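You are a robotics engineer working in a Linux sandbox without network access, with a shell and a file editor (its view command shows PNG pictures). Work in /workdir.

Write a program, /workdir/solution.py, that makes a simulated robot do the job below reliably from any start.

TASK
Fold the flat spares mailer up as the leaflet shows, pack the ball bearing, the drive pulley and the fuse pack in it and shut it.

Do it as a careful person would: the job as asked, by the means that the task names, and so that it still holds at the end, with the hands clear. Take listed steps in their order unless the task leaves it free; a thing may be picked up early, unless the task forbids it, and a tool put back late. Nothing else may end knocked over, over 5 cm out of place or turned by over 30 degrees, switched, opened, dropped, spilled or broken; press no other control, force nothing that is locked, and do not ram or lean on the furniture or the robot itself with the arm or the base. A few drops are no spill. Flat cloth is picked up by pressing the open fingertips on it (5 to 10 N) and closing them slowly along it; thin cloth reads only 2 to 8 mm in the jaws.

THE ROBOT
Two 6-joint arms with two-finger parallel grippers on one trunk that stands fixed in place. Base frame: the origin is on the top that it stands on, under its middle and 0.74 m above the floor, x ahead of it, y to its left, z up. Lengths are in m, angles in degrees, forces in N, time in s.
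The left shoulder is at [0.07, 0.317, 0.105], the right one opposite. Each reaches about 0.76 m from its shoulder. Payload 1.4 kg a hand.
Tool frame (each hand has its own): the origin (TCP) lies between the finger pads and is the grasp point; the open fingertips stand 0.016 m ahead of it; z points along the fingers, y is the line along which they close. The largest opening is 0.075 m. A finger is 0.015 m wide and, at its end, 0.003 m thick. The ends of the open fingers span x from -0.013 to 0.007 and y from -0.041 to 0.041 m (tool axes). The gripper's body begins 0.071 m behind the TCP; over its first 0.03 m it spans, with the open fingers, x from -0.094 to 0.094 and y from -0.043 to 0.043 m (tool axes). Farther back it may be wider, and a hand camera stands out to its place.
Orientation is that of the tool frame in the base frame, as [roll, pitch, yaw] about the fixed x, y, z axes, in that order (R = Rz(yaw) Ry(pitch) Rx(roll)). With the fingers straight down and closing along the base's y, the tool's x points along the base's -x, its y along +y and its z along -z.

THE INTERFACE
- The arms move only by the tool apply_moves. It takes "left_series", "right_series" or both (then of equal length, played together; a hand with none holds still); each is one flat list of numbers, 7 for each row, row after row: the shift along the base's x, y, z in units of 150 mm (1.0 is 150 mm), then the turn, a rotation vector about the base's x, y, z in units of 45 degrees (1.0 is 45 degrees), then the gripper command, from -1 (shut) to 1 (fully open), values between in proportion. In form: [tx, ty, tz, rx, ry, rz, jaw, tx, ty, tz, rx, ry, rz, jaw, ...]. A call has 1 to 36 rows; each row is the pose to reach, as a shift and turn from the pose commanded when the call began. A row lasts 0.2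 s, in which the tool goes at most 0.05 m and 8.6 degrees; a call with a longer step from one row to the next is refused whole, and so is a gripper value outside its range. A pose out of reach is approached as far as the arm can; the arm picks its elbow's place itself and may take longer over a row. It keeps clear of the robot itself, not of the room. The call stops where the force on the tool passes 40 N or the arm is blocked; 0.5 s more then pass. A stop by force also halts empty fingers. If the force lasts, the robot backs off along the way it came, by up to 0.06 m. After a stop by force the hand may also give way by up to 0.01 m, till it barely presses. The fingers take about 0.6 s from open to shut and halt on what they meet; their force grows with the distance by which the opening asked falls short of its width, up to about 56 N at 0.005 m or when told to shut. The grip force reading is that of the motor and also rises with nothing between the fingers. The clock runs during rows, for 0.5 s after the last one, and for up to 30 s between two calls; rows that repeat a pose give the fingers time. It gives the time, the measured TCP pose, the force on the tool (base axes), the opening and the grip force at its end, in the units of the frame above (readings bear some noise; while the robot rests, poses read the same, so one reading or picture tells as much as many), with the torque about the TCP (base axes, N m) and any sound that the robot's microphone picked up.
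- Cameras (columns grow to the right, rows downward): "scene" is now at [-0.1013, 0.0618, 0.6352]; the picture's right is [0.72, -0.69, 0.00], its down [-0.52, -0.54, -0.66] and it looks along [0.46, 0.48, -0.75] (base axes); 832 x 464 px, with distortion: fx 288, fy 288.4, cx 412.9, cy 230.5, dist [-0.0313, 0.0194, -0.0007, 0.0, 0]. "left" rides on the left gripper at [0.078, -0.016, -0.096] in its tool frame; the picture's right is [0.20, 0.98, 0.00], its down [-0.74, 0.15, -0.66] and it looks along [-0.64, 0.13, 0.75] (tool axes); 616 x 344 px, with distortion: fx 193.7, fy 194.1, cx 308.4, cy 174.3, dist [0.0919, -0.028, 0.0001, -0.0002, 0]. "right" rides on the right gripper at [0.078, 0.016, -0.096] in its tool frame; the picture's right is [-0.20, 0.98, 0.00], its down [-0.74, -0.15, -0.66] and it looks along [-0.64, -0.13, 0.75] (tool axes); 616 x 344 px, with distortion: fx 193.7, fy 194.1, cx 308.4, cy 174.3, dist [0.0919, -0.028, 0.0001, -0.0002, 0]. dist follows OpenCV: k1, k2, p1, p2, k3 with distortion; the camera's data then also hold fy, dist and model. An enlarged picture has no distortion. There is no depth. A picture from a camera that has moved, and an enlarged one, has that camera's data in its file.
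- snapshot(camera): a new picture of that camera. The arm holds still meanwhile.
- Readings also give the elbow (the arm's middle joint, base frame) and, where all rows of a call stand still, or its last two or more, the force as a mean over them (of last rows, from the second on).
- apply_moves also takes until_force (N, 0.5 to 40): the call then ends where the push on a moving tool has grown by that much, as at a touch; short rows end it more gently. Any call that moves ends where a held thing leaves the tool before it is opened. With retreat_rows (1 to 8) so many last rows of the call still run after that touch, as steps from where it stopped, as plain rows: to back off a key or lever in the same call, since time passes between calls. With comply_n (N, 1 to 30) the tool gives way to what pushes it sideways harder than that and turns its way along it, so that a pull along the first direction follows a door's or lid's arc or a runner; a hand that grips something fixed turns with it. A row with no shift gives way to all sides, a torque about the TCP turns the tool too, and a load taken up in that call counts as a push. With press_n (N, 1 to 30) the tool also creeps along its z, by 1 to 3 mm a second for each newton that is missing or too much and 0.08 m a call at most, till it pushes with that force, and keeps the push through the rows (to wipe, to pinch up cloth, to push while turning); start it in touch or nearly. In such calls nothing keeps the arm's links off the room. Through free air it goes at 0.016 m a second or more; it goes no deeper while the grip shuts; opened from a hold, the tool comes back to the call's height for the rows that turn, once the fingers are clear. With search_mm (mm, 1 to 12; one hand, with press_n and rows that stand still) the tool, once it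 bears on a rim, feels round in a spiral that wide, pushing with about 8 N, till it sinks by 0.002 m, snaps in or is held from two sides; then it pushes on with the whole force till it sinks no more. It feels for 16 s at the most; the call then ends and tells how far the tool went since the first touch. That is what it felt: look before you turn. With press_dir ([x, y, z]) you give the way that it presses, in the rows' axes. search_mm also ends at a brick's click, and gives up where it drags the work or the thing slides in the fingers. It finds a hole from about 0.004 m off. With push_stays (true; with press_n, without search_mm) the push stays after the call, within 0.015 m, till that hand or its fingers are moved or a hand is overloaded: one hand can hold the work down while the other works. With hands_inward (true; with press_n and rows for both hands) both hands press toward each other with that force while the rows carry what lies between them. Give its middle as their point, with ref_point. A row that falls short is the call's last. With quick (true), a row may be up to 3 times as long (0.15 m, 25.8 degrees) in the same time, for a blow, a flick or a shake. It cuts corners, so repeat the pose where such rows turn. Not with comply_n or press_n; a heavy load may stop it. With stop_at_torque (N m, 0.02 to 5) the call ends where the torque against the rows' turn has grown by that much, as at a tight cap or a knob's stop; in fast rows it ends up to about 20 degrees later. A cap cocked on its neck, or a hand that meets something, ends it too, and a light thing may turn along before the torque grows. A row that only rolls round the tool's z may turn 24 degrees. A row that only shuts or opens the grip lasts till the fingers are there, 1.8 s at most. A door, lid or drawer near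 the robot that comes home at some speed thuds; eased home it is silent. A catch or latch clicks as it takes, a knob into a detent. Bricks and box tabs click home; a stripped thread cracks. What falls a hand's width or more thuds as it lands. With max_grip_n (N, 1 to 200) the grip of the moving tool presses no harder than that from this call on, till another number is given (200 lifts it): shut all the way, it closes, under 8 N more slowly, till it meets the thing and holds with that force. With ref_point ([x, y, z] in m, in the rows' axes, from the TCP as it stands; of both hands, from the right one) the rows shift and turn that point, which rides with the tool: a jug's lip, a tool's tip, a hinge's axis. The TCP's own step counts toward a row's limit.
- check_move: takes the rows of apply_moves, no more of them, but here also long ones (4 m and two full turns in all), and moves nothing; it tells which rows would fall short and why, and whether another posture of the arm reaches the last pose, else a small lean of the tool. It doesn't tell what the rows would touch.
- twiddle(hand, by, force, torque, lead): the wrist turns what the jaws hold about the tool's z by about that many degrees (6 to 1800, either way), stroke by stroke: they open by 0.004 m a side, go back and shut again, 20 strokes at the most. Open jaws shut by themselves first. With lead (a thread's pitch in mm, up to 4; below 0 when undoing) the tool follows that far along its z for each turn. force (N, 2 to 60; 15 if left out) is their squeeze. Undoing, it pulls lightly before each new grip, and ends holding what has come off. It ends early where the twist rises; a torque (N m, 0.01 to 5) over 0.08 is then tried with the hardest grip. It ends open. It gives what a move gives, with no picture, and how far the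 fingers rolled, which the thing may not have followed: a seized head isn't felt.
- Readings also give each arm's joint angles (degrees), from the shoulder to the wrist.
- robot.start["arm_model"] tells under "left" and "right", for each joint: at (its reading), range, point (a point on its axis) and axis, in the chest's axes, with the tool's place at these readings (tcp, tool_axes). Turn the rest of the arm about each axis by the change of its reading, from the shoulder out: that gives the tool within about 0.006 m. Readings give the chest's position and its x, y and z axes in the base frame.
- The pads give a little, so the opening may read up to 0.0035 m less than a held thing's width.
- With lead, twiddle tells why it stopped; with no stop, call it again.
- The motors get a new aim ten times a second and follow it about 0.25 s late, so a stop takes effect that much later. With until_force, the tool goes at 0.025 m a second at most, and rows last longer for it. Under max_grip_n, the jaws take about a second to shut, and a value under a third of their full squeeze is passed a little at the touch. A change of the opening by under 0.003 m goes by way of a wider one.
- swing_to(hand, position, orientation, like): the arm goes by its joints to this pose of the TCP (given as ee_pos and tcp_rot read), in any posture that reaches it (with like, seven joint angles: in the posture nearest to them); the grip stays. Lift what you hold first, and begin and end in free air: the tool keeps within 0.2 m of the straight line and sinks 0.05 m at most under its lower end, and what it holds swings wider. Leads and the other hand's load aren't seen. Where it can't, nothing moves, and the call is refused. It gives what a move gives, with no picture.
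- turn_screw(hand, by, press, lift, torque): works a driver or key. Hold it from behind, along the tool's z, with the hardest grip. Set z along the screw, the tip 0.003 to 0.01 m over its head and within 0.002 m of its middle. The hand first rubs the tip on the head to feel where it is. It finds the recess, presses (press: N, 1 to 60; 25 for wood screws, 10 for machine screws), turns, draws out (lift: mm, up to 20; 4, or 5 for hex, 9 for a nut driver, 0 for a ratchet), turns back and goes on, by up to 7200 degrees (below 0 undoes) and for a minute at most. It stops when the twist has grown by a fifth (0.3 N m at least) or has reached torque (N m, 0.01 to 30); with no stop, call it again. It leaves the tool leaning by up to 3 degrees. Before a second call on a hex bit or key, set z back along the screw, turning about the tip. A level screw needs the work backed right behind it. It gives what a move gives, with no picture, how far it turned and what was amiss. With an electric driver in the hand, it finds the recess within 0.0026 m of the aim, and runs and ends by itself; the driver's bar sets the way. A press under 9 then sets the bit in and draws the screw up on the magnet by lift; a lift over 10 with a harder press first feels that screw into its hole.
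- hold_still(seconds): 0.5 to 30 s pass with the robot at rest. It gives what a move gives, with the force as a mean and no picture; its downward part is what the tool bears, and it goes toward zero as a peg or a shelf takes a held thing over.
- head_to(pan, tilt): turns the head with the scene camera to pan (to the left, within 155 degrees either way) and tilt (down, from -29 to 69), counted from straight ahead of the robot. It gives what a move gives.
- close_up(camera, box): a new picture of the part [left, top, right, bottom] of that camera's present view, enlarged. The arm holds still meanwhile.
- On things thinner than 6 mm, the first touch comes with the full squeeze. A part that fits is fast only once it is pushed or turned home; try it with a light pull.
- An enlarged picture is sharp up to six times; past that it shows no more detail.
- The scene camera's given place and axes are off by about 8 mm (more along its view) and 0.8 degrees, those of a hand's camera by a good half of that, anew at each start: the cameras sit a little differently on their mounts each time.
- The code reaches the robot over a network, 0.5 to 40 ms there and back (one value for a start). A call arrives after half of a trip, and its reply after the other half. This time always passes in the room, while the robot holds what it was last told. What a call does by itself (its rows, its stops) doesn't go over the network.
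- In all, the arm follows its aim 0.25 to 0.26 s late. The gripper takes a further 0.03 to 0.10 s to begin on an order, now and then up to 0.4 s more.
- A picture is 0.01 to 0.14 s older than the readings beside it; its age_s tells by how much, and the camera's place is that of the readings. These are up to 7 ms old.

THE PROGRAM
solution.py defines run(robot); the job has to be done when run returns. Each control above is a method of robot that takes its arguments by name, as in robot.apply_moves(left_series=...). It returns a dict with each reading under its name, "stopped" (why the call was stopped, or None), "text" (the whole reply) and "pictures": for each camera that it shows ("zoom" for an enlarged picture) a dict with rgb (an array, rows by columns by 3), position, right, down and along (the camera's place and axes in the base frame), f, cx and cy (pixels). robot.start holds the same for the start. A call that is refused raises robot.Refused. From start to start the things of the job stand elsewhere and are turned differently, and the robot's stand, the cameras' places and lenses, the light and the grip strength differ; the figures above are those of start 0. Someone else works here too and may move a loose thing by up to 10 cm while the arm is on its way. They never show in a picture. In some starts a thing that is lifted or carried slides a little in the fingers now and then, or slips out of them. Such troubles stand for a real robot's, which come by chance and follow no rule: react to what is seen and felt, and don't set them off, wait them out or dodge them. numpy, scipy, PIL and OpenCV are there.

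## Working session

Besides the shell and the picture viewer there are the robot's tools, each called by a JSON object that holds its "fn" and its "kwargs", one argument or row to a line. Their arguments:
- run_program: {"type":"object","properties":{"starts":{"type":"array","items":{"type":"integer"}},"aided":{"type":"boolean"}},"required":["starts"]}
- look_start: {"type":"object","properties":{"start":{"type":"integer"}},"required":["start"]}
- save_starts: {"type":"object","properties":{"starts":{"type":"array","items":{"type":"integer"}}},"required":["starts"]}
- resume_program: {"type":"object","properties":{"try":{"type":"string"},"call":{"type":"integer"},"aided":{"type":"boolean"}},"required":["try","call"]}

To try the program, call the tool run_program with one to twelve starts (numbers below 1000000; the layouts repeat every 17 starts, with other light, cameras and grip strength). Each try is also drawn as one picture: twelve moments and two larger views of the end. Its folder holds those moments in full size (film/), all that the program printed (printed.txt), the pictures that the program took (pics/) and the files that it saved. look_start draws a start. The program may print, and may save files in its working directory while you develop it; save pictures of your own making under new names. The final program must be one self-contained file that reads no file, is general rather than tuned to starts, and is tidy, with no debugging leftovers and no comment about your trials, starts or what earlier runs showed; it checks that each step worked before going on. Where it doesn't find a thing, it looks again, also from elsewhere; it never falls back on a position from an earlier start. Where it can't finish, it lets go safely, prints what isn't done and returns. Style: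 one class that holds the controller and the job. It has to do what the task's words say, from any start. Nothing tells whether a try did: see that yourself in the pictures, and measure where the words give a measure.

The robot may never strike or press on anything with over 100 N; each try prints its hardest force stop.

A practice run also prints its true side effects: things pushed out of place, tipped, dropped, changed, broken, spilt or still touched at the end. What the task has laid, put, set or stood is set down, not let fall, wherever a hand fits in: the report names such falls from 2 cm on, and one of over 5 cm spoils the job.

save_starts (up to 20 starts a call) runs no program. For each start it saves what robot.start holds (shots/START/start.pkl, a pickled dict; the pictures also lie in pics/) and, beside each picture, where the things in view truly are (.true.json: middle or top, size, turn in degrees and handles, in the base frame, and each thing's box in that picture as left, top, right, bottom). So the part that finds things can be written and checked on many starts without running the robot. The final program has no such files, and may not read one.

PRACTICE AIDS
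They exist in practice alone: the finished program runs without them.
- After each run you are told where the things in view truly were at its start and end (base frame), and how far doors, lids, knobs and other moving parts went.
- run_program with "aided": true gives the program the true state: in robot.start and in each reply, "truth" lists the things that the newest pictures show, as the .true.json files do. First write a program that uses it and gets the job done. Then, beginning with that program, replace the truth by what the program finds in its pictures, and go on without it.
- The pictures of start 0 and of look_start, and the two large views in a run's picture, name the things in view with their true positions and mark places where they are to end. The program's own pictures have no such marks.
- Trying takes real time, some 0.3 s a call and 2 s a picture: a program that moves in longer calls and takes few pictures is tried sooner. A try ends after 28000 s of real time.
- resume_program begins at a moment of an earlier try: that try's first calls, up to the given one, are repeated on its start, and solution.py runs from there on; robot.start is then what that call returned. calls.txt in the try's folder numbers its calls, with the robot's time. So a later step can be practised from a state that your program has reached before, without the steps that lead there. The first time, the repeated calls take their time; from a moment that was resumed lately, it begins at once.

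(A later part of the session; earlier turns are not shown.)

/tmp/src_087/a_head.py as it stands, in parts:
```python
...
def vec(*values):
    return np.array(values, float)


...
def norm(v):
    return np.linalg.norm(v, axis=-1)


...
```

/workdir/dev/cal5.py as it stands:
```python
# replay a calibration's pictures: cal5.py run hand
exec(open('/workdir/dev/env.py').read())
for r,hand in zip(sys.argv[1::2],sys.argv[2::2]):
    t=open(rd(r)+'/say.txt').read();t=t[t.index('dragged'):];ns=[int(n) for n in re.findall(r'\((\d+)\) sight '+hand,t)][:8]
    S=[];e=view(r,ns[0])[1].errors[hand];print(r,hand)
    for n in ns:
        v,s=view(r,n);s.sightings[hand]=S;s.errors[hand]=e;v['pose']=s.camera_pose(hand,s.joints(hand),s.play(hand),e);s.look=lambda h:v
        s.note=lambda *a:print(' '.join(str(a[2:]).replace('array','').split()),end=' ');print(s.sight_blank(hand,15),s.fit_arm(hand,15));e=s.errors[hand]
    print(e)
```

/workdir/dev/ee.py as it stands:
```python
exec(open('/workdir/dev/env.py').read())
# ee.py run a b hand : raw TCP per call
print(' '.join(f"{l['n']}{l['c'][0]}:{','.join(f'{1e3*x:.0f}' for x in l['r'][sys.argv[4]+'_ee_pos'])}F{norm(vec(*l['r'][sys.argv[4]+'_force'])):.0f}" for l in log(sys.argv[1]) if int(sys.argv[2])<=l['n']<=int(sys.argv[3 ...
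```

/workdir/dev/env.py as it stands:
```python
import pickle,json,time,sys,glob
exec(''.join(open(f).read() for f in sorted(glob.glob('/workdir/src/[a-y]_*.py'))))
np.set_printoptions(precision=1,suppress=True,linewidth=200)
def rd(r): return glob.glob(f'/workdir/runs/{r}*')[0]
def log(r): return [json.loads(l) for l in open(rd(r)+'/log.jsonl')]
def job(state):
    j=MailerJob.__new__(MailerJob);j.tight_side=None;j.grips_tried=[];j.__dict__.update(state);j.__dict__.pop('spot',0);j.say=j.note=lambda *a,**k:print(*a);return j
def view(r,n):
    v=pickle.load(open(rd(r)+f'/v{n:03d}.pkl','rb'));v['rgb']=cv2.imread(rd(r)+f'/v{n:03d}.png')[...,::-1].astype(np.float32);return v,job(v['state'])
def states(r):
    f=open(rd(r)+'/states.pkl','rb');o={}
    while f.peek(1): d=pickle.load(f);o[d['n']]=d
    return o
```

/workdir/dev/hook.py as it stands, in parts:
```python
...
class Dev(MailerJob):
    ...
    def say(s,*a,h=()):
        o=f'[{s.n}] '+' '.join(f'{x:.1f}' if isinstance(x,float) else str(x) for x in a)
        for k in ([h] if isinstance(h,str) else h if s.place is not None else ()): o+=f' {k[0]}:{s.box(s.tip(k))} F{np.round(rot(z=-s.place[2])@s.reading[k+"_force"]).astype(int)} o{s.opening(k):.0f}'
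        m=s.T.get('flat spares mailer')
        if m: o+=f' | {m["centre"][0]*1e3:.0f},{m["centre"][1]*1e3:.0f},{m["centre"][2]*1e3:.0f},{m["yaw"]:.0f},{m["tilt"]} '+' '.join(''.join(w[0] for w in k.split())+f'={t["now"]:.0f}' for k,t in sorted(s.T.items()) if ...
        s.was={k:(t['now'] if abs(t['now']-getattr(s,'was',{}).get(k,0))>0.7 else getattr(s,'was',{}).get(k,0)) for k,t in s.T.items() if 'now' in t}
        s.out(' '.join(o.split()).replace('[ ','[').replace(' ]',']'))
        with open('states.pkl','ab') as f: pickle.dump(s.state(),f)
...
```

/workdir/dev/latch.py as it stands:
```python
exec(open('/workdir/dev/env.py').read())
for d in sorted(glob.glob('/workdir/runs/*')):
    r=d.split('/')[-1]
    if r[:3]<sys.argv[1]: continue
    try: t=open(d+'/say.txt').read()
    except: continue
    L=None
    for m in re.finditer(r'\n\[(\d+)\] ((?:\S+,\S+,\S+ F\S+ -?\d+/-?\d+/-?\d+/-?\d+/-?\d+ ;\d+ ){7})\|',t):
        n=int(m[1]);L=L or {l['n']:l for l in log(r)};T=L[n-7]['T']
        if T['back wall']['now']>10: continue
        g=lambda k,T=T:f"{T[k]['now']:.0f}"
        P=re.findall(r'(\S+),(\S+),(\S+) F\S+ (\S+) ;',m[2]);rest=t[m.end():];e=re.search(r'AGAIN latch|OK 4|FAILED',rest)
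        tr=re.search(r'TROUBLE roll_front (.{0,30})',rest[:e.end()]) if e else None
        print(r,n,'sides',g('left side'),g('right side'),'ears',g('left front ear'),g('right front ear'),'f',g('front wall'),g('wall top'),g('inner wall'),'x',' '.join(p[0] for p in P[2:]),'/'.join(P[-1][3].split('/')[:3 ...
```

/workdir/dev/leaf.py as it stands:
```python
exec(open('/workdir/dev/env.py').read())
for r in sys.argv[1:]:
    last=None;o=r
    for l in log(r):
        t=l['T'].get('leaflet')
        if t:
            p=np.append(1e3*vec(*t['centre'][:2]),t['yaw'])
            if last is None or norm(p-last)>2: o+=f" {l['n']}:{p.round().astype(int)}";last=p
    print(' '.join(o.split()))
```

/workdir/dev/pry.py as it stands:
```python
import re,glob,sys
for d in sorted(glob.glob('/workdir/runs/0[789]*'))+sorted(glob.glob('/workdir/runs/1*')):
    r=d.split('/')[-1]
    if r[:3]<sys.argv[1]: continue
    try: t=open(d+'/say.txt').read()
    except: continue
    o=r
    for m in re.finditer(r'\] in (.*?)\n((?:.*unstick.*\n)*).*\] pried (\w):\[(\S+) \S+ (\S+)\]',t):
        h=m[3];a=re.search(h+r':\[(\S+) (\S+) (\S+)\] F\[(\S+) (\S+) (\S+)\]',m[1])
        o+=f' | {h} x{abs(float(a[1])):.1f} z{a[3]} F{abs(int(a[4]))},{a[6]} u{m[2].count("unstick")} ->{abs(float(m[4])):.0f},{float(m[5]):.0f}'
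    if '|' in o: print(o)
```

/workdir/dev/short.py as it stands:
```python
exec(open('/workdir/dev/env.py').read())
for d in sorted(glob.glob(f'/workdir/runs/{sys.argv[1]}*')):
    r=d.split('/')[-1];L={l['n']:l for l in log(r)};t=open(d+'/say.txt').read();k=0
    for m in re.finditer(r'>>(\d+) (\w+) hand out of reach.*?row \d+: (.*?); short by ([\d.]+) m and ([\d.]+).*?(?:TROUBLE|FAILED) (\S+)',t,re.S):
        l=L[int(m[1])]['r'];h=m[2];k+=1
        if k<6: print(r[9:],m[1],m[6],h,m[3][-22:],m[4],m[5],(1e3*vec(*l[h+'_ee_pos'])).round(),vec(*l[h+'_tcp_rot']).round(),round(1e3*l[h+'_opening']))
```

```bash
cd /workdir; cp -r src /tmp/src_089; python3 dev/latch.py 089; python3 dev/pry.py 089; python3 dev/short.py 089; python3 dev/leaf.py 089_start12 089_start29 089_start46; grep -h -B3 "held thing left.*| " runs/089_start{12,58}/say.txt | cut -c1-250
```

```text
089_start12 285 sides 92 88 ears 94 93 f 75 4 67 x 49 49 50 57 57 79/4/116 AGAIN the inner wall has jammed betw
089_start12 308 sides 89 90 ears 90 90 f 65 3 95 x 47 48 55 58 59 86/-1/134 AGAIN the inner wall has jammed betw
089_start12 335 sides 88 91 ears 89 89 f 64 2 94 x 48 49 55 59 57 90/7/138 OK 4 
089_start29 304 sides 89 87 ears 94 94 f 43 1 51 x 49 49 55 59 58 89/8/136 AGAIN stopped in row 5 (left hand): 
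089_start29 328 sides 89 90 ears 89 90 f 52 34 77 x 51 51 51 51 52 70/26/96 AGAIN the inner wall does not go dow
089_start29 348 sides 88 91 ears 94 94 f 52 29 77 x 51 51 51 52 53 69/26/95 AGAIN the inner wall does not go dow
089_start29 368 sides 88 91 ears 94 94 f 52 29 77 x 51 52 52 52 52 70/25/97 FAILE the inner wall does not go dow
089_start46 247 sides 89 87 ears 94 94 f 43 1 52 x 48 49 57 62 60 90/7/138 OK 4 
089_start51 313 sides 88 88 ears 94 93 f 43 1 53 x 48 50 55 61 62 89/8/137 OK 4 
089_start52 409 sides 88 88 ears 95 93 f 44 3 54 x 50 50 53 60 60 89/9/136 OK 4 
089_start53 324 sides 88 88 ears 94 94 f 44 1 52 x 50 51 60 63 63 90/8/137 OK 4 
089_start54 360 sides 88 88 ears 94 94 f 44 2 50 x 50 50 56 64 62 89/8/137 OK 4 
089_start57 423 sides 87 88 ears 95 95 f 46 2 51 x 51 54 64 67 70 89/-3/135 AGAIN the inner wall has jammed betw
089_start57 442 sides 87 87 ears 90 89 f 51 2 81 x -50 -51 -53 -63 -58 90/6/136 OK 4 
089_start58 337 sides 88 87 ears 94 95 f 41 1 54 x 49 52 55 63 60 90/7/137 OK 4 
089_start62 374 sides 87 88 ears 95 94 f 43 1 53 x 49 51 57 60 62 90/8/136 OK 4 
089_start66 270 sides 91 87 ears 94 94 f 43 1 54 x 49 49 54 57 57 89/8/136 OK 4 
089_start67 328 sides 89 88 ears 94 94 f 44 1 52 x 50 51 58 63 60 90/8/137 OK 4 
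089_start12 | l x141.9 z0.4 F18,1 u0 ->136,26 | r x144.6 z0.6 F24,1 u0 ->136,28
089_start29 | l x141.3 z0.7 F19,2 u0 ->138,22 | r x143.8 z-0.1 F23,2 u0 ->136,28
089_start46 | l x141.1 z0.2 F18,1 u0 ->136,23 | r x144.6 z-0.1 F24,2 u0 ->138,25
089_start51 | l x142.1 z0.9 F19,2 u0 ->138,24 | r x143.1 z0.4 F22,1 u0 ->138,23
089_start52 | l x141.7 z2.1 F20,1 u0 ->53,27 | l x141.7 z1.3 F21,3 u0 ->138,22 | r x142.9 z0.5 F22,1 u0 ->139,22
089_start53 | l x141.2 z2. F20,1 u0 ->138,23 | r x144.3 z-0.2 F22,0 u0 ->138,27
089_start54 | l x142.3 z0.7 F17,1 u0 ->138,23 | r x142.7 z0.1 F20,0 u0 ->137,26
089_start57 | l x141.5 z1.2 F21,3 u0 ->139,21 | r x143.6 z-0.8 F19,0 u0 ->58,29 | r x142.8 z-1.3 F20,0 u0 ->78,24 | r x145.3 z11.2 F24,11 u0 ->70,25
089_start58 | l x141.1 z0.5 F19,0 u0 ->137,23 | r x144.0 z-0.1 F19,1 u0 ->136,28
089_start62 | l x139.6 z1.7 F18,1 u0 ->136,23 | r x65.3 z10.3 F5,-1 u0 ->43,29 | r x145.8 z0.3 F23,1 u0 ->38,30 | r x146.1 z0.1 F22,0 u0 ->133,26
089_start66 | l x143.2 z1. F20,1 u0 ->139,23 | r x141.5 z0.4 F20,3 u0 ->137,22
089_start67 | l x142.3 z0.8 F22,2 u0 ->139,24 | r x141.2 z-0.1 F21,0 u0 ->135,26
12 511 put_in right  meet the robot's body 0.013 0.0 [ 143. -190.   32.] [-177.   -1.  140.] 75
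46 349 put_in right  meet the robot's body 0.009 4.0 [ 55. -80. 108.] [-180.    1.    6.] 64
57 127 drag_along right  meet the robot's body 0.004 0.0 [ 208. -328.   21.] [ 168.   10. -162.] 0
57 529 put_in right  meet the robot's body 0.011 0.0 [  -6. -131.   44.] [176.  -1. 179.] 75
57 549 put_in right  meet the robot's body 0.003 1.0 [  -6. -129.   61.] [-175.   -1.   57.] 75
67 106 drag_along left  meet the robot's body 0.005 0.0 [228. 223.  36.] [-166.   11.  162.] 0
089_start12 1:[ 454 -246 -88] 217:[ 470 -240 -91]
089_start29 1:[ 454 -246 -88] 145:[ 458 -245 -89] 234:[ 464 -241 -91]
089_start46 1:[ 454 -246 -88] 181:[ 462 -244 -90]
  (439) see ball bearing (np.float64(0.2118602418439444), array([ 228.3, -246.9, -334.7]))
[441] gripped [228.3 -246.9 -334.7] [228.1 -245.5 3.7] 45.1 | 216,30,2,-81,0
  >>442 stopped in row 4 (right hand): the held thing left the tool; the commanded pose is now the measured one
[442] TROUBLE put_in stopped in row 4 (right hand): the held thing left the tool; the commanded pose is now the measured one | 216,30,2,-81,0
--
  (43) see drive pulley (np.float64(0.25564100684231034), array([380.2, 11.8, 7.5]))
[45] gripped [380.2 11.8 7.5] [380.6 13.2 3.3] 41.9 | 305,336,2,90,0
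  >>46 stopped in row 4 (left hand): the held thing left the tool; the commanded pose is now the measured one
[46] TROUBLE <lambda> stopped in row 4 (left hand): the held thing left the tool; the commanded pose is now the measured one | 305,336,2,90,0
```

```bash
cd /workdir; cat > dev/sl.sh <<'E'
# sl.sh run a b : say.txt between calls
awk -v a=$2 -v b=$3 '{if(match($0,/^(\[|  obs|  >>|obs)[0-9]+/)){n=substr($0,RSTART,RLENGTH);gsub(/[^0-9]/,"",n);if(n+0>=a&&n+0<=b)print}}' /workdir/runs/$1*/say.txt | cut -c1-${W:-520}
E
sh dev/sl.sh 089_start29 290 335; echo; sh dev/sl.sh 089_start12 262 297; python3 dev/ee.py 089_start29 305 311 left
```

```text
[291] over r:[60.7 -102.7 48.] F[1 -7 2] o2 | 250,86,1,-75,0 fw=36 iw=90 wt=10
[292] free r:[58. -96.8 99.2] F[-1 -1 -4] o26 | 250,86,1,-75,0 fw=43 iw=51 wt=1
obs295 [235.3 90.1 -75. ] err[ 0.7 -0.6 -0.1] 178 1.00 ls=89-0 rs=87-1 front=43-1 inner=51+6
[304] 48,-92.0,80.9 F4,-6,-4 61/1/52/94/87 ;298 48,-66.5,77.0 F3,-7,-2 77/4/65/94/87 ;299 49,-56.7,66.8 F0,-5,2 90/6/74/94/87 ;300 49,-55.3,51.2 F-2,0,5 90/9/94/94/87 ;301 55,-57.5,31.3 F-1,1,6 86/10/125/89/89 ;302 59,-59.3,13.7 F-1,2,4 90/10/139/90/90 ;303 58,-55.0,7.5 F-0,-0,4 89/8/136/90/90 ;304 | 250,85,1,-75,0 fw=89 iw=136 lfe=90 rfe=90 rs=90 wt=8
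[307] 59,-58.5,5.4 F-1,6,-1 91/19/137/90/90 ;305 59,-65.9,4.9 F-3,7,-1 91/56/123/90/90 ;306 59,-66.0,4.8 F-3,7,-1 91/57/122/90/90 ;307 | 250,85,2,-75,0 fw=91 iw=122 ls=90 wt=57
[307] squeezed r:[59. -67.1 4.8] F[-3 7 -1] o8 | 250,85,2,-75,0
  >>310 stopped in row 5 (left hand): the force on the tool passed its limit at 40 N (the readings are from after the stop); the commanded pose is now the measured one
[310] | 251,83,2,-76,0 fw=90 iw=111 wt=65
[310] TROUBLE roll_front stopped in row 5 (left hand): the force on the tool passed its limit at 40 N (the readings are from after the stop); the commanded pose is now the measured one | 251,83,2,-76,0
obs319 [237.6 88.3 -75.8] err[ 1.4 -0.6 -0.2] 67 0.63 front=52+42 top=34+50 inner=77+17
obs319 [236.7 88.2 -75.8] err[ 0.5 -0.7 -0.2] 138 1.00 ls=89-1 rs=90-1 front=52-2 top=34+1 inner=77-8
[319] AGAIN latch | 252,84,2,-76,0 fw=52 iw=77 ls=89 wt=34
[328] 46,-113.4,62.8 F1,-2,2 52/34/77/90/90 ;322 51,-84.2,55.5 F4,-6,-2 54/34/79/90/90 ;323 51,-78.7,51.3 F2,-6,-0 63/38/84/93/90 ;324 51,-79.1,50.4 F-0,-1,13 64/37/84/95/90 ;325 51,-70.2,51.2 F4,-7,13 67/36/85/99/91 ;326 51,-68.6,46.3 F4,-1,25 69/34/88/101/92 ;327 52,-68.4,45.3 F8,-4,29 70/26/96/101/92 ;328 | 252,83,1,-76,0 fw=70 iw=96 lfe=101 ls=92 rfe=101 rs=92 wt=26
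[328] TROUBLE roll_front the inner wall does not go down | 252,83,1,-76,0
obs335 [245.8 87.5 -74.2] err[ 1.1 -1.1 -0.1] 65 0.63 front=52+42 top=29+55 inner=77+17
obs335 [245.5 87.7 -74.2] err[ 0.8 -0.9 -0.1] 184 1.00 ls=89-1 rs=91-1 front=52-0 top=29+30 inner=77-38
[335] AGAIN latch | 260,84,2,-74,0 fw=52 iw=77 lfe=94 ls=89 rfe=94 rs=91 wt=29
[335] recentre [-7.1 5.9 0.2] | 260,84,2,-74,0

obs262 [248.2 79.8 -74.6] err[0.9 0.2 0.1] 176 1.00
[264] lifted l:[-89.6 -8.4 60.3] F[-3 -5 -3] o2 r:[108.6 -146.3 11.4] F[2 -1 3] o75 | 253,85,28,-74,7 bw=1 ls=86
[266] down l:[-88.8 -7.8 75.4] F[-1 2 -4] o25 r:[66.8 -146.6 1.8] F[0 1 3] o75 | 248,87,10,-73,4 fw=3 iw=2 ls=92 wt=2
[268] pinched r:[61.8 -80.7 73.] F[-1 3 2] o2 | 250,85,1,-73,0 bw=0 fw=80 wt=4
[270] over r:[60.8 -101.2 46.8] F[2 -7 2] o2 | 250,85,1,-73,0 fw=33 iw=92 wt=10
[271] free r:[59.1 -97.8 101.] F[-1 -2 -4] o25 | 250,85,1,-73,0 fw=42 iw=52 wt=1
obs274 [248. 77.9 -74.1] err[ 0.6 -0.4 0.1] 188 1.00 ls=92-1 rs=88-1 front=42-0 inner=52+6
  >>282 stopped in row 2 (right hand): the held thing left the tool; the commanded pose is now the measured one
  >>284 stopped in row 2 (right hand): the held thing left the tool; the commanded pose is now the measured one
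[285] 47,-90.8,81.8 F3,-6,-3 60/1/54/93/88 ;277 48,-65.2,78.7 F2,-7,-2 75/4/67/93/88 ;278 49,-57.4,70.0 F1,-4,2 84/6/76/93/88 ;279 49,-57.6,50.3 F-1,-1,6 84/9/100/93/88 ;280 50,-58.7,36.0 F-2,0,7 85/10/122/89/90 ;281 57,-52.9,14.0 F-0,1,4 87/7/131/90/90 ;283 57,-58.1,6.9 F2,-2,3 79/4/116/89/90 ;285 | 249,84,1,-73,0 fw=79 iw=116 lfe=90 rfe=89 rs=90 wt=4
[288] 58,-58.5,6.6 F2,5,-3 78/4/117/89/90 ;286 58,-59.7,6.7 F-1,8,-4 76/4/118/89/90 ;287 58,-59.3,6.7 F2,6,-4 75/4/118/89/90 ;288 | 249,84,2,-73,0 fw=75 iw=118
[288] squeezed r:[58.6 -61.6 6.7] F[2 6 -4] o45 | 249,84,2,-73,0
[288] TROUBLE roll_front the inner wall has jammed between the fingers | 249,84,2,-73,0
obs297 [254.2 76.3 -73. ] err[ 1.2 -0.6 0.3] 104 0.82 front=48+41 top=2+83 inner=76+18
obs297 [253.7 76.9 -73.1] err[0.7 0. 0.1] 183 1.00 ls=89-1 rs=90-1 front=48-3 top=2+21 inner=76-9
[297] AGAIN latch | 256,84,2,-72,0 fw=48 iw=76 ls=89 rfe=90 wt=2
305a:254,139,14F27 306a:254,139,14F27 307a:254,139,14F27 308a:177,118,66F27 309a:176,118,65F32 310a:180,114,70F4 311a:180,114,71F4
```

```bash
cd /workdir; cat > dev/op.py <<'E'
# op.py run a b hand: opening, grip force, force per call
exec(open('/workdir/dev/env.py').read())
h=sys.argv[4]
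print(' '.join(f"{l['n']}:o{1e3*l['r'][h+'_opening']:.1f},g{l['r'][h+'_grip_force']:.0f},F{','.join(str(round(x)) for x in l['r'][h+'_force'])},t{l['r']['clock']:.1f}" for l in log(sys.argv[1]) if int(sys.argv[2])<=l['n']<=int(sys.argv[3]) and h+'_opening' in l['r']))
E
python3 dev/op.py 089_start12 278 288 right;echo; python3 dev/op.py 089_start12 302 311 right; echo; python3 dev/op.py 089_start46 241 256 right; echo;python3 dev/op.py 089_start46 250 256 left;  python3 dev/op.py 089_start29 307 311 left; python3 dev/op.py 089_start57 417 426 right; sed -n '281,286p' runs/089_start12/calls.txt | cut -c1-300; sh dev/sl.sh 089_start57 423 426;sh dev/sl.sh 089_start12 308 311
```

```text
278:o15.8,g0,F-6,-4,-2,t661.1 279:o37.6,g0,F-3,-2,2,t662.1 280:o49.7,g0,F-2,1,6,t663.1 281:o40.9,g0,F0,2,7,t664.1 282:o37.2,g2,F0,0,0,t665.8 283:o37.2,g1,F1,1,4,t666.7 284:o32.6,g1,F-1,-2,0,t667.8 285:o45.3,g51,F-2,-2,3,t669.3 286:o45.3,g51,F5,0,-3,t670.0 287:o45.3,g52,F8,4,-4,t670.8 288:o45.3,g52,F6,0,-4,t672.3

302:o37.6,g0,F-5,-4,0,t711.2 303:o49.5,g0,F1,1,10,t712.5 304:o41.6,g1,F-2,-3,2,t713.6 305:o37.2,g0,F-1,0,-1,t715.2 306:o37.4,g2,F6,4,1,t716.2 307:o38.5,g37,F1,0,0,t717.6 308:o37.8,g53,F0,0,5,t718.6 309:o37.4,g51,F8,3,-3,t719.3 310:o37.2,g48,F10,6,-3,t720.1 311:o37.0,g48,F9,4,-2,t721.6

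241:o3.4,g0,F-5,-5,-4,t624.6 242:o16.1,g0,F-5,-4,-2,t626.0 243:o37.8,g0,F-5,-3,0,t627.0 244:o49.9,g0,F0,1,5,t628.4 245:o41.2,g1,F1,1,4,t629.4 246:o36.9,g1,F3,1,4,t630.9 247:o31.9,g1,F0,0,5,t632.4 248:o25.4,g2,F0,0,1,t634.0 249:o22.9,g7,F6,2,0,t635.4 250:o8.4,g37,F5,3,0,t636.7 251:o8.4,g37,F6,2,0,t638.3 252:o8.4,g37,F2,2,-2,t645.5 253:o8.4,g37,F3,1,-2,t646.2 254:o12.4,g0,F3,2,-1,t647.8 255:o8.4,g55,F0,0,0,t649.6 256:o14.3,g0,F2,4,-1,t651.4

250:o0.0,g42,F0,3,31,t636.7 251:o0.0,g42,F-1,3,32,t638.3 252:o0.0,g42,F1,3,31,t645.5 253:o0.0,g42,F1,1,31,t646.2 254:o0.0,g42,F1,2,30,t647.8 255:o0.0,g42,F2,2,32,t649.6 256:o0.0,g43,F2,2,28,t651.4
307:o0.0,g42,F1,2,27,t695.2 308:o0.0,g42,F0,1,27,t702.4 309:o0.0,g42,F2,-1,32,t703.1 310:o0.0,g0,F-2,0,4,t704.5 311:o0.0,g0,F-1,2,4,t706.2
417:o4.5,g0,F-5,-5,-3,t870.1 418:o16.2,g0,F-7,-4,-2,t871.4 419:o37.8,g0,F-1,1,5,t872.4 420:o50.2,g0,F-1,1,5,t873.3 421:o41.4,g1,F1,0,4,t874.2 422:o39.7,g29,F1,0,12,t875.8 423:o37.9,g47,F-1,-3,20,t876.7 424:o37.3,g56,F7,0,10,t878.0 425:o37.1,g55,F9,-1,11,t878.7 426:o37.1,g55,F10,-2,10,t880.2
281 664.1 s apply_moves
282 665.8 s apply_moves
283 666.7 s apply_moves
284 667.8 s apply_moves
285 669.3 s apply_moves
286 670.0 s apply_moves
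[423] 48,-94.0,79.5 F5,-5,-3 65/2/52/95/88 ;417 49,-68.9,75.5 F3,-7,-2 82/4/64/95/88 ;418 51,-60.4,63.9 F-1,-1,5 90/6/78/95/88 ;419 54,-60.2,48.2 F-1,-1,5 90/9/97/95/88 ;420 64,-62.6,26.0 F0,1,4 87/10/126/89/89 ;421 67,-59.5,20.4 F-0,1,12 87/0/131/89/88 ;422 70,-58.2,17.0 F3,-1,20 89/-3/135/90/87 ;423 | 272,27,1,-87,0 fw=89 iw=135 lfe=90 ls=88 rfe=90 rs=87 wt=-3
[426] 69,-58.2,16.8 F0,7,10 90/-5/136/90/86 ;424 69,-58.1,16.3 F2,9,11 90/-5/136/90/86 ;425 69,-58.3,16.2 F2,10,10 90/-4/136/90/86 ;426 | 272,27,1,-87,0 iw=136 ls=88 wt=-4
[426] squeezed r:[69. -59.6 16.2] F[2 10 10] o37 | 272,27,1,-87,0
[426] TROUBLE roll_front the inner wall has jammed between the fingers | 272,27,1,-87,0
[308] 44,-105.3,65.3 F3,-4,-1 48/2/76/90/90 ;300 44,-82.2,61.7 F1,-6,-2 65/3/95/90/90 ;301 47,-73.7,54.9 F2,-6,-0 76/4/108/90/90 ;302 48,-74.1,47.0 F-1,2,10 77/6/117/90/90 ;303 55,-54.1,31.6 F2,-3,2 85/7/126/89/90 ;304 58,-53.7,10.2 F-3,7,1 87/5/132/90/91 ;306 59,-53.4,6.3 F0,1,5 86/-1/134/90/91 ;308 | 254,81,1,-73,0 fw=86 iw=134 ls=91 wt=-1
[311] 59,-53.9,5.7 F-1,8,-3 86/-2/134/90/91 ;309 59,-53.5,5.5 F-2,11,-3 86/-2/134/90/91 ;310 59,-53.0,5.3 F-1,10,-2 86/-2/134/90/91 ;311 | 253,81,2,-74,0 iw=134 wt=-2
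[311] squeezed r:[59.4 -59. 5.3] F[-1 10 -2] o37 | 253,81,2,-74,0
[311] TROUBLE roll_front the inner wall has jammed between the fingers | 253,81,2,-74,0
```

```bash
cd /workdir; python3 dev/cal5.py 089_start57 right 089_start62 right 2>&1 | cut -c1-200; grep -h "tip" runs/089_start{57,62,51,52}/say.txt | cut -c1-120
```

```text
089_start57 right
(([ 11.7, -14. , -11.7, -0.5, 0.3, 0.6]), 183, ([ 3.5, -5.6, -5.5, 0.1, 0.6, 0.5]), 99) True 1
(([ 1. , 3.4, -1. , 0.3, -0.3, -0.9]), 134, ([ 0.9, 3.3, -0.9, 0.3, -0.3, -0.9]), 133) True 2
(([ 1.5, -0.5, -0.7, -0. , -0.2, 0.3]), 127, ([ 1.4, -0.4, -0.6, -0. , -0.1, 0.3]), 128) True 3
(([ 458.7, -102.9, 225.8, 22.9, -65.5, -58.7]), 78, ([-2.9, -5.2, -0.1, -0.1, 0.2, 0.3]), 78) False 3
(([ 1.4, -3.8, -3.3, 0.2, -0.4, -0.3]), 115, ([ 1.9, -3.9, -3.6, 0.2, -0.4, -0.3]), 117) True 4
(([ 2.5, 0.1, -0.8, 0.1, 0.2, -0. ]), 179, ([ 2.4, 0.1, -0.8, 0.1, 0.2, -0. ]), 179) True 5
(([-1.8, -0.2, 0.7, 0.1, 0.4, 0.4]), 192, ([-1.8, -0.3, 0.7, 0.1, 0.4, 0.4]), 191) True 6
(([-2.3, 1.3, 1.1, -0.2, 0.9, 0.1]), 157, ([-2.3, 1.4, 1.1, -0.2, 0.9, 0.1]), 158) True 7
[  0.2  -0.3  -1.    3.9   0.6  -1.   -5.1  -1.1 -12.1   0.   -1.2   0.1   2.8  -0.5   6.6  -0.    0.1  -0. ]
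089_start62 right
(([ 1.4, -7.9, -2.9, -0.7, -0.1, 0.6]), 260, ([ 1.4, -7.9, -2.8, -0.7, -0.1, 0.6]), 260) True 1
(([ 1.2, 3.8, -1.4, 0.4, -0.4, -1. ]), 237, ([ 1.3, 3.8, -1.5, 0.4, -0.4, -1. ]), 238) True 2
(([ 1.3, -0.2, -1.4, 0. , 0.1, 0.5]), 218, ([ 1.3, -0.2, -1.4, 0. , 0.1, 0.4]), 218) True 3
(([ 1.2, -1.3, -3.6, 0.7, 0.2, -0. ]), 154, ([ 1.5, -1.6, -4.1, 0.6, 0.2, -0. ]), 154) True 4
(([ 1.3, -0.8, -2.6, 0.5, 0. , -0.2]), 230, ([ 1.3, -0.7, -2.7, 0.5, 0. , -0.2]), 230) True 5
(([ 0.2, 1.6, -1.6, 0.3, 0.3, -0.1]), 277, ([ 0.2, 1.6, -1.6, 0.3, 0.3, -0.1]), 278) True 6
(([ 0. , -0.8, 0.4, 0.1, 0.2, 0.3]), 280, ([-0. , -0.8, 0.4, 0.1, 0.2, 0.3]), 279) True 7
(([-2.4, 0.8, 2.1, -0.1, 0.6, -0.1]), 280, ([-2.4, 0.8, 2.1, -0.1, 0.6, -0.1]), 280) True 8
[-0.   0.7  0.2 -0.7 -0.3 -2.4 -3.2 -0.4 -2.2  0.  -1.7 -0.  -1.4 -0.7  3.   0.1 -0.1 -0.5]
  (36) tips right [array([-5.2, 0.4]), array([-0.2, -0.3])]
  (36) tipcost 1.1
  (124) tips left [array([-10.5, -2.2]), array([-2.1, -1.3])]
  (124) tipcost 2.5
  (217) tips left [array([-9.6, -2. ]), array([-1.6, -0.9])]
  (217) tipcost 2.2
  (224) tips right [array([-5.5, -1. ]), array([ 0.3, -1.9])]
  (224) tipcost 1.4
  (34) tips right [array([1.9, 1.4]), array([5.1, 1.1])]
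  (34) tipcost 0.5
  (109) tips left [array([-9.5, -6. ]), array([-2.3, -4.1])]
  (109) tipcost 2.1
  (161) tips left [array([-10.1, -5. ]), array([-3.1, -2.8])]
  (161) tipcost 2.1
  (168) tips right [array([2.2, 0.9]), array([5.2, 0.7])]
  (168) tipcost 0.5
  (35) tips left [array([-1.9, 0.9]), array([-4.1, 0.1])]
  (35) tipcost 0.4
  (77) tips right [array([ 4.3, -2. ]), array([ 8.3, -4.5])]
  (77) tipcost 1.4
  (162) tips left [array([-1.4, 1.2]), array([-3.9, 0.3])]
  (162) tipcost 0.4
  (169) tips right [array([ 3.7, -0.7]), array([ 7.4, -3.1])]
  (169) tipcost 1.2
  (34) tips right [array([2.3, 1.3]), array([-2. , 1.2])]
  (34) tipcost 0.8
  (75) tips left [array([ 5.5, -3. ]), array([-1.2, -3.6])]
  (75) tipcost 2.2
  (238) tips left [array([ 5.3, -3.1]), array([-1.2, -3.6])]
  (238) tipcost 2.0
  (245) tips right [array([2. , 2.1]), array([-2.9, 2.1])]
  (245) tipcost 1.0
```

```bash
cd /workdir; cat > /tmp/t.py <<'E'
import re,glob,sys
for d in sorted(glob.glob('/workdir/runs/0[89]*')):
    r=d.split('/')[-1]
    if r[:3]<'084': continue
    try: t=open(d+'/say.txt').read()
    except: continue
    P={'l':[],'r':[]};H={}
    for m in re.finditer(r'\] in (.*?)\n((?:.*unstick.*\n)*).*\] pried (\w):\[(\S+) \S+ (\S+)\]',t):
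        h=m[3];o='l' if h=='r' else 'r';g=lambda h:re.search(h+r':\[(\S+) (\S+) (\S+)\] F\[(\S+) (\S+) (\S+)\]',m[1])
        P[h].append(f'{abs(float(g(h)[1])):.1f},{g(h)[2]},{g(h)[3]}'+('' if abs(float(m[4]))>110 else ' X'));H.setdefault(o,g(o)[3])
    sq=re.search(r'squeezed r:\[\S+ (\S+) (\S+)\]',t);u=dict(re.findall(r'\] under (\w):\[\S+ \S+ (\S+)\]',t)[::-1])
    if len(H)==2: print(r[:4]+r[9:],'|',*[f'{h} hold {H[h]} under {u.get(h)} pry {P[h][0]} |' for h in 'lr'],sq and sq.groups())
E
python3 /tmp/t.py; sh dev/sl.sh 089_start57 290 345 | grep -E "in l|pried|held|obs|rests|under" | cut -c1-200
```

```text
084_13 | l hold 5. under 0.6 pry 142.4,-2.7,1.4 | r hold 3.6 under 2.4 pry 142.2,-3.,-0.1 | ('-66.6', '5.4')
084_14 | l hold 6.3 under 0.8 pry 140.6,-2.5,1.9 | r hold 3.5 under 1.1 pry 144.8,2.7,-0.9 | ('-67.7', '5.5')
084_20 | l hold 4.5 under 0.5 pry 145.8,-2.3,0.6 | r hold 5.2 under 1.9 pry 138.6,-2.,0.2 | ('-59.4', '10.1')
084_28 | l hold 5.2 under 0.2 pry 142.7,-1.1,0.8 | r hold 4.3 under 2.3 pry 141.3,-1.3,0.2 | ('-67.9', '5.4')
084_34 | l hold 4.7 under 1.1 pry 143.9,-0.5,0.8 | r hold 3.7 under 2.8 pry 141.5,-2.9,0.3 | ('-61.', '4.4')
084_35 | l hold 4.2 under -1.4 pry 142.9,-1.9,0.9 | r hold 4.7 under 1.9 pry 140.6,-2.,0.7 | ('-67.5', '7.7')
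084_36 | l hold 4.4 under 0.7 pry 142.4,-1.4,0.7 | r hold 3.6 under 1.4 pry 142.7,1.,-0.7 | ('-65.3', '6.')
084_37 | l hold 4.6 under -0.7 pry 143.4,-1.9,1.1 | r hold 5.7 under 1.8 pry 130.4,-2.9,1. | ('-65.9', '11.8')
084_40 | l hold -12.6 under 1.9 pry 78.2,36.7,12.6 X | r hold 3.3 under None pry 138.1,0.7,-0.6 | None
084_41 | l hold 4.7 under 0.2 pry 141.0,-1.3,1.2 | r hold 4.5 under 1.4 pry 143.4,-2.6,0. | ('-67.3', '6.1')
084_44 | l hold 4.6 under -0. pry 141.0,-2.1,0.2 | r hold 3.8 under 1.6 pry 143.6,-0.9,-0.3 | ('-67.1', '5.9')
084_5 | l hold 4.5 under 0.1 pry 141.9,1.3,0.7 | r hold 4.6 under 1.4 pry 142.1,-2.8,0.6 | ('-67.5', '7.1')
086_12 | l hold 3.9 under 1.5 pry 142.2,-0.5,0.1 | r hold 2.3 under 2.7 pry 143.4,-2.5,-0.2 | ('-66.9', '4.9')
086_20 | l hold 3.9 under -1.1 pry 142.1,-1.6,1. | r hold 5.4 under 1.3 pry 141.8,-5.2,0.5 | ('-70.9', '8.')
086_29 | l hold 4.5 under 0.9 pry 143.1,-2.3,0.9 | r hold 3.1 under 1.4 pry 141.7,-3.,-1. | ('-67.8', '4.6')
086_34 | l hold 4.3 under 0.6 pry 141.6,-0.4,0.5 | r hold 5.1 under 2.2 pry 142.5,-5.,0.2 | ('-67.9', '4.9')
086_36 | l hold 4.2 under 0.2 pry 141.6,0.1,0.6 | r hold 3.7 under 2.3 pry 143.2,-0.8,-0.5 | ('-66.6', '5.')
086_37 | l hold 5. under -0.2 pry 143.4,-0.8,1.1 | r hold 4.8 under 1.6 pry 140.8,-4.7,0.4 | ('-69.9', '8.2')
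086_40 | l hold 5.1 under 0.8 pry 142.9,-3.5,0.6 | r hold 3.8 under 3. pry 142.7,-1.1,-0.3 | ('-70.8', '8.1')
086_44 | l hold 4.3 under 0.4 pry 142.6,-3.8,0.8 | r hold 3.9 under 1.7 pry 142.5,1.9,-0.9 | ('-66.4', '7.6')
086_63 | l hold 4.8 under 1. pry 143.0,-0.9,0.5 | r hold 4.1 under 1.9 pry 142.0,-3.5,-0.2 | ('-68.9', '5.6')
087_29 | l hold 3.8 under 0.8 pry 141.4,-0.3,0.8 | r hold 4.2 under 2.3 pry 143.6,-3.5,1. X | None
087_57 | l hold 5.2 under -1.6 pry 140.8,-2.4,1.5 | r hold 1.9 under 1.1 pry 143.4,2.6,-0.9 X | ('-60.5', '18.')
087_61 | l hold 4.7 under 0.3 pry 142.6,-0.4,0.2 | r hold 4. under 2.9 pry 143.0,-0.9,-0.7 | ('-67.4', '5.9')
087_63 | l hold 4.2 under 1.5 pry 142.3,-0.6,0.1 | r hold 5.1 under 3.4 pry 143.5,-3.9,0.1 | ('-67.9', '5.9')
089_12 | l hold 3.5 under 2. pry 141.9,0.4,0.4 | r hold 5.2 under 2.9 pry 144.6,-3.3,0.6 | ('-61.6', '6.7')
089_29 | l hold 3.8 under 1.2 pry 141.3,-0.2,0.7 | r hold 4.1 under 0.9 pry 143.8,-2.1,-0.1 | ('-67.1', '4.8')
089_46 | l hold 3.9 under 1.1 pry 141.1,-0.4,0.2 | r hold 4.4 under 2.5 pry 144.6,-4.8,-0.1 | ('-69.', '5.8')
089_51 | l hold 4.6 under 0.5 pry 142.1,-1.3,0.9 | r hold 4.9 under 3.5 pry 143.1,-4.7,0.4 | ('-67.5', '5.3')
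089_52 | l hold 4.5 under 0.6 pry 141.7,-0.3,2.1 X | r hold 5.4 under 2.6 pry 142.9,-2.6,0.5 | ('-68.3', '5.')
089_53 | l hold 5.5 under 1.2 pry 141.2,-3.1,2. | r hold 4.1 under 2.5 pry 144.3,-0.3,-0.2 | ('-67.1', '6.6')
089_54 | l hold 4.7 under -0.4 pry 142.3,-1.2,0.7 | r hold 5. under 0.8 pry 142.7,-4.,0.1 | ('-68.1', '6.4')
089_57 | l hold 5.3 under -1.7 pry 141.5,-1.9,1.2 | r hold 2.8 under 1.2 pry 143.6,3.4,-0.8 X | ('-59.6', '16.2')
089_58 | l hold 4.4 under 0.4 pry 141.1,-0.4,0.5 | r hold 4. under 1.1 pry 144.0,-1.5,-0.1 | ('-65.9', '5.1')
089_62 | l hold 5.8 under 0.5 pry 139.6,-1.2,1.7 | r hold 3.8 under 2.7 pry 65.3,17.5,10.3 X | ('-72.6', '5.')
089_66 | l hold 5.5 under -0.3 pry 143.2,-1.9,1. | r hold 5.4 under 0.9 pry 141.5,-1.6,0.4 | ('-64.7', '6.4')
089_67 | l hold 4.2 under 0.4 pry 142.3,-2.4,0.8 | r hold 4.3 under 1.3 pry 141.2,-0.9,-0.1 | ('-67.2', '6.5')
obs290 [266.5 1.8 -92.3] err[-1.4 -0.1 -0. ] 154 1.00
[296] in l:[-77.9 -1.6 5.3] F[-10 2 25] o0 r:[142.8 0.7 -1.3] F[20 -6 0] o75 | 280,0,2,-93,0
[297] pried r:[77.8 3.2 24.] F[11 -7 1] o75 | 280,0,2,-93,0 rbe=-1 rfe=-1 rs=135
[297] held r:[77.8 3.2 24.] F[11 -7 1] o75 | 280,0,2,-93,0
obs306 [267. 1.5 -92.3] err[-1.1 0.5 -0. ] 92 0.86
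obs307 [267.5 1.6 -92.2] err[-0.6 0.6 0. ] 66 0.86
[314] in l:[-77.6 -2.8 5.2] F[-13 -1 24] o0 r:[145.3 -3.3 11.2] F[24 -3 11] o73 | 280,0,1,-93,0 rbe=-29 rfe=-29 rs=147
[315] pried r:[70.5 8.2 25.4] F[13 -6 2] o75 | 280,-6,2,-93,0 rbe=-27 rfe=-28 rs=146
[315] held r:[70.5 8.2 25.4] F[13 -6 2] o75 | 280,-6,2,-93,0
obs324 [266.5 -4.5 -92.2] err[-1.5 0.4 -0. ] 97 0.86
obs325 [267.6 -4.4 -92.2] err[-0.4 0.5 -0.1] 71 0.86
[326] rests | 280,-6,2,-93,0
[331] under l:[-130.7 -0.3 -1.7] F[-9 4 0] o0 | 280,-6,2,-93,0 ls=12
obs341 [267.2 -5. -92.3] err[-0.9 0.1 -0. ] 86 0.86 ls=87-1 lfe=-13-1 lbe=-13-2
obs342 [267.4 -4.7 -92.3] err[-0.7 0.4 -0. ] 66 0.87 ls=87-1 lfe=-13-1 lbe=-13-2
[343] rests | 280,-7,2,-93,0 lbe=-13 lfe=-13 ls=87
```

```bash
cd /workdir; cat > dev/clk.py <<'E'
exec(open('/workdir/dev/env.py').read())
for d in sorted(glob.glob('/workdir/runs/*')):
    r=d.split('/')[-1]
    if r[:3]<sys.argv[1]: continue
    try: t=open(d+'/say.txt').read()
    except: continue
    L=None
    for m in re.finditer(r'\[(\d+)\] squeezed (\w).* o(\d+)',t):
        if int(m[3])>20: continue
        n=int(m[1]);L=L or {l['n']:l for l in log(r)};h='left' if m[2]=='r' else 'right'
        c=[(int(a)-n,b.count('click')) for a,b in re.findall(r'>>(\d+) (.*click.*)',t) if n<int(a)<n+22]
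        print(r[:4]+r[9:],n,c,[round(norm(vec(*L[k]['r'][h+'_force']))) for k in range(n+1,n+8) if k in L],end=' ; ')
E
python3 dev/clk.py 086
```

```text
086_12 293 [(6, 2)] [32, 31, 32, 30, 30, 29, 4] ; 086_20 351 [(4, 2)] [31, 30, 30, 29, 3, 4, 4] ; 086_29 300 [] [40, 4, 4, 5, 4, 4, 6] ; 086_34 293 [(4, 2)] [31, 30, 29, 28, 3, 4, 3] ; 086_36 297 [(4, 2)] [32, 28, 33, 31, 2, 3, 5] ; 086_37 348 [(4, 2)] [30, 30, 31, 28, 3, 4, 4] ; 086_40 376 [(4, 2)] [34, 32, 33, 31, 4, 4, 3] ; 086_44 269 [(2, 2)] [30, 4, 3, 3, 4, 4, 5] ; Traceback (most recent call last):
  File "/workdir/dev/clk.py", line 12, in <module>
    print(r[:4]+r[9:],n,c,[round(norm(vec(*L[k]['r'][h+'_force']))) for k in range(n+1,n+8) if k in L],end=' ; ')
                                           ~~~~~~~~~^^^^^^^^^^^^
KeyError: 'left_force'
```

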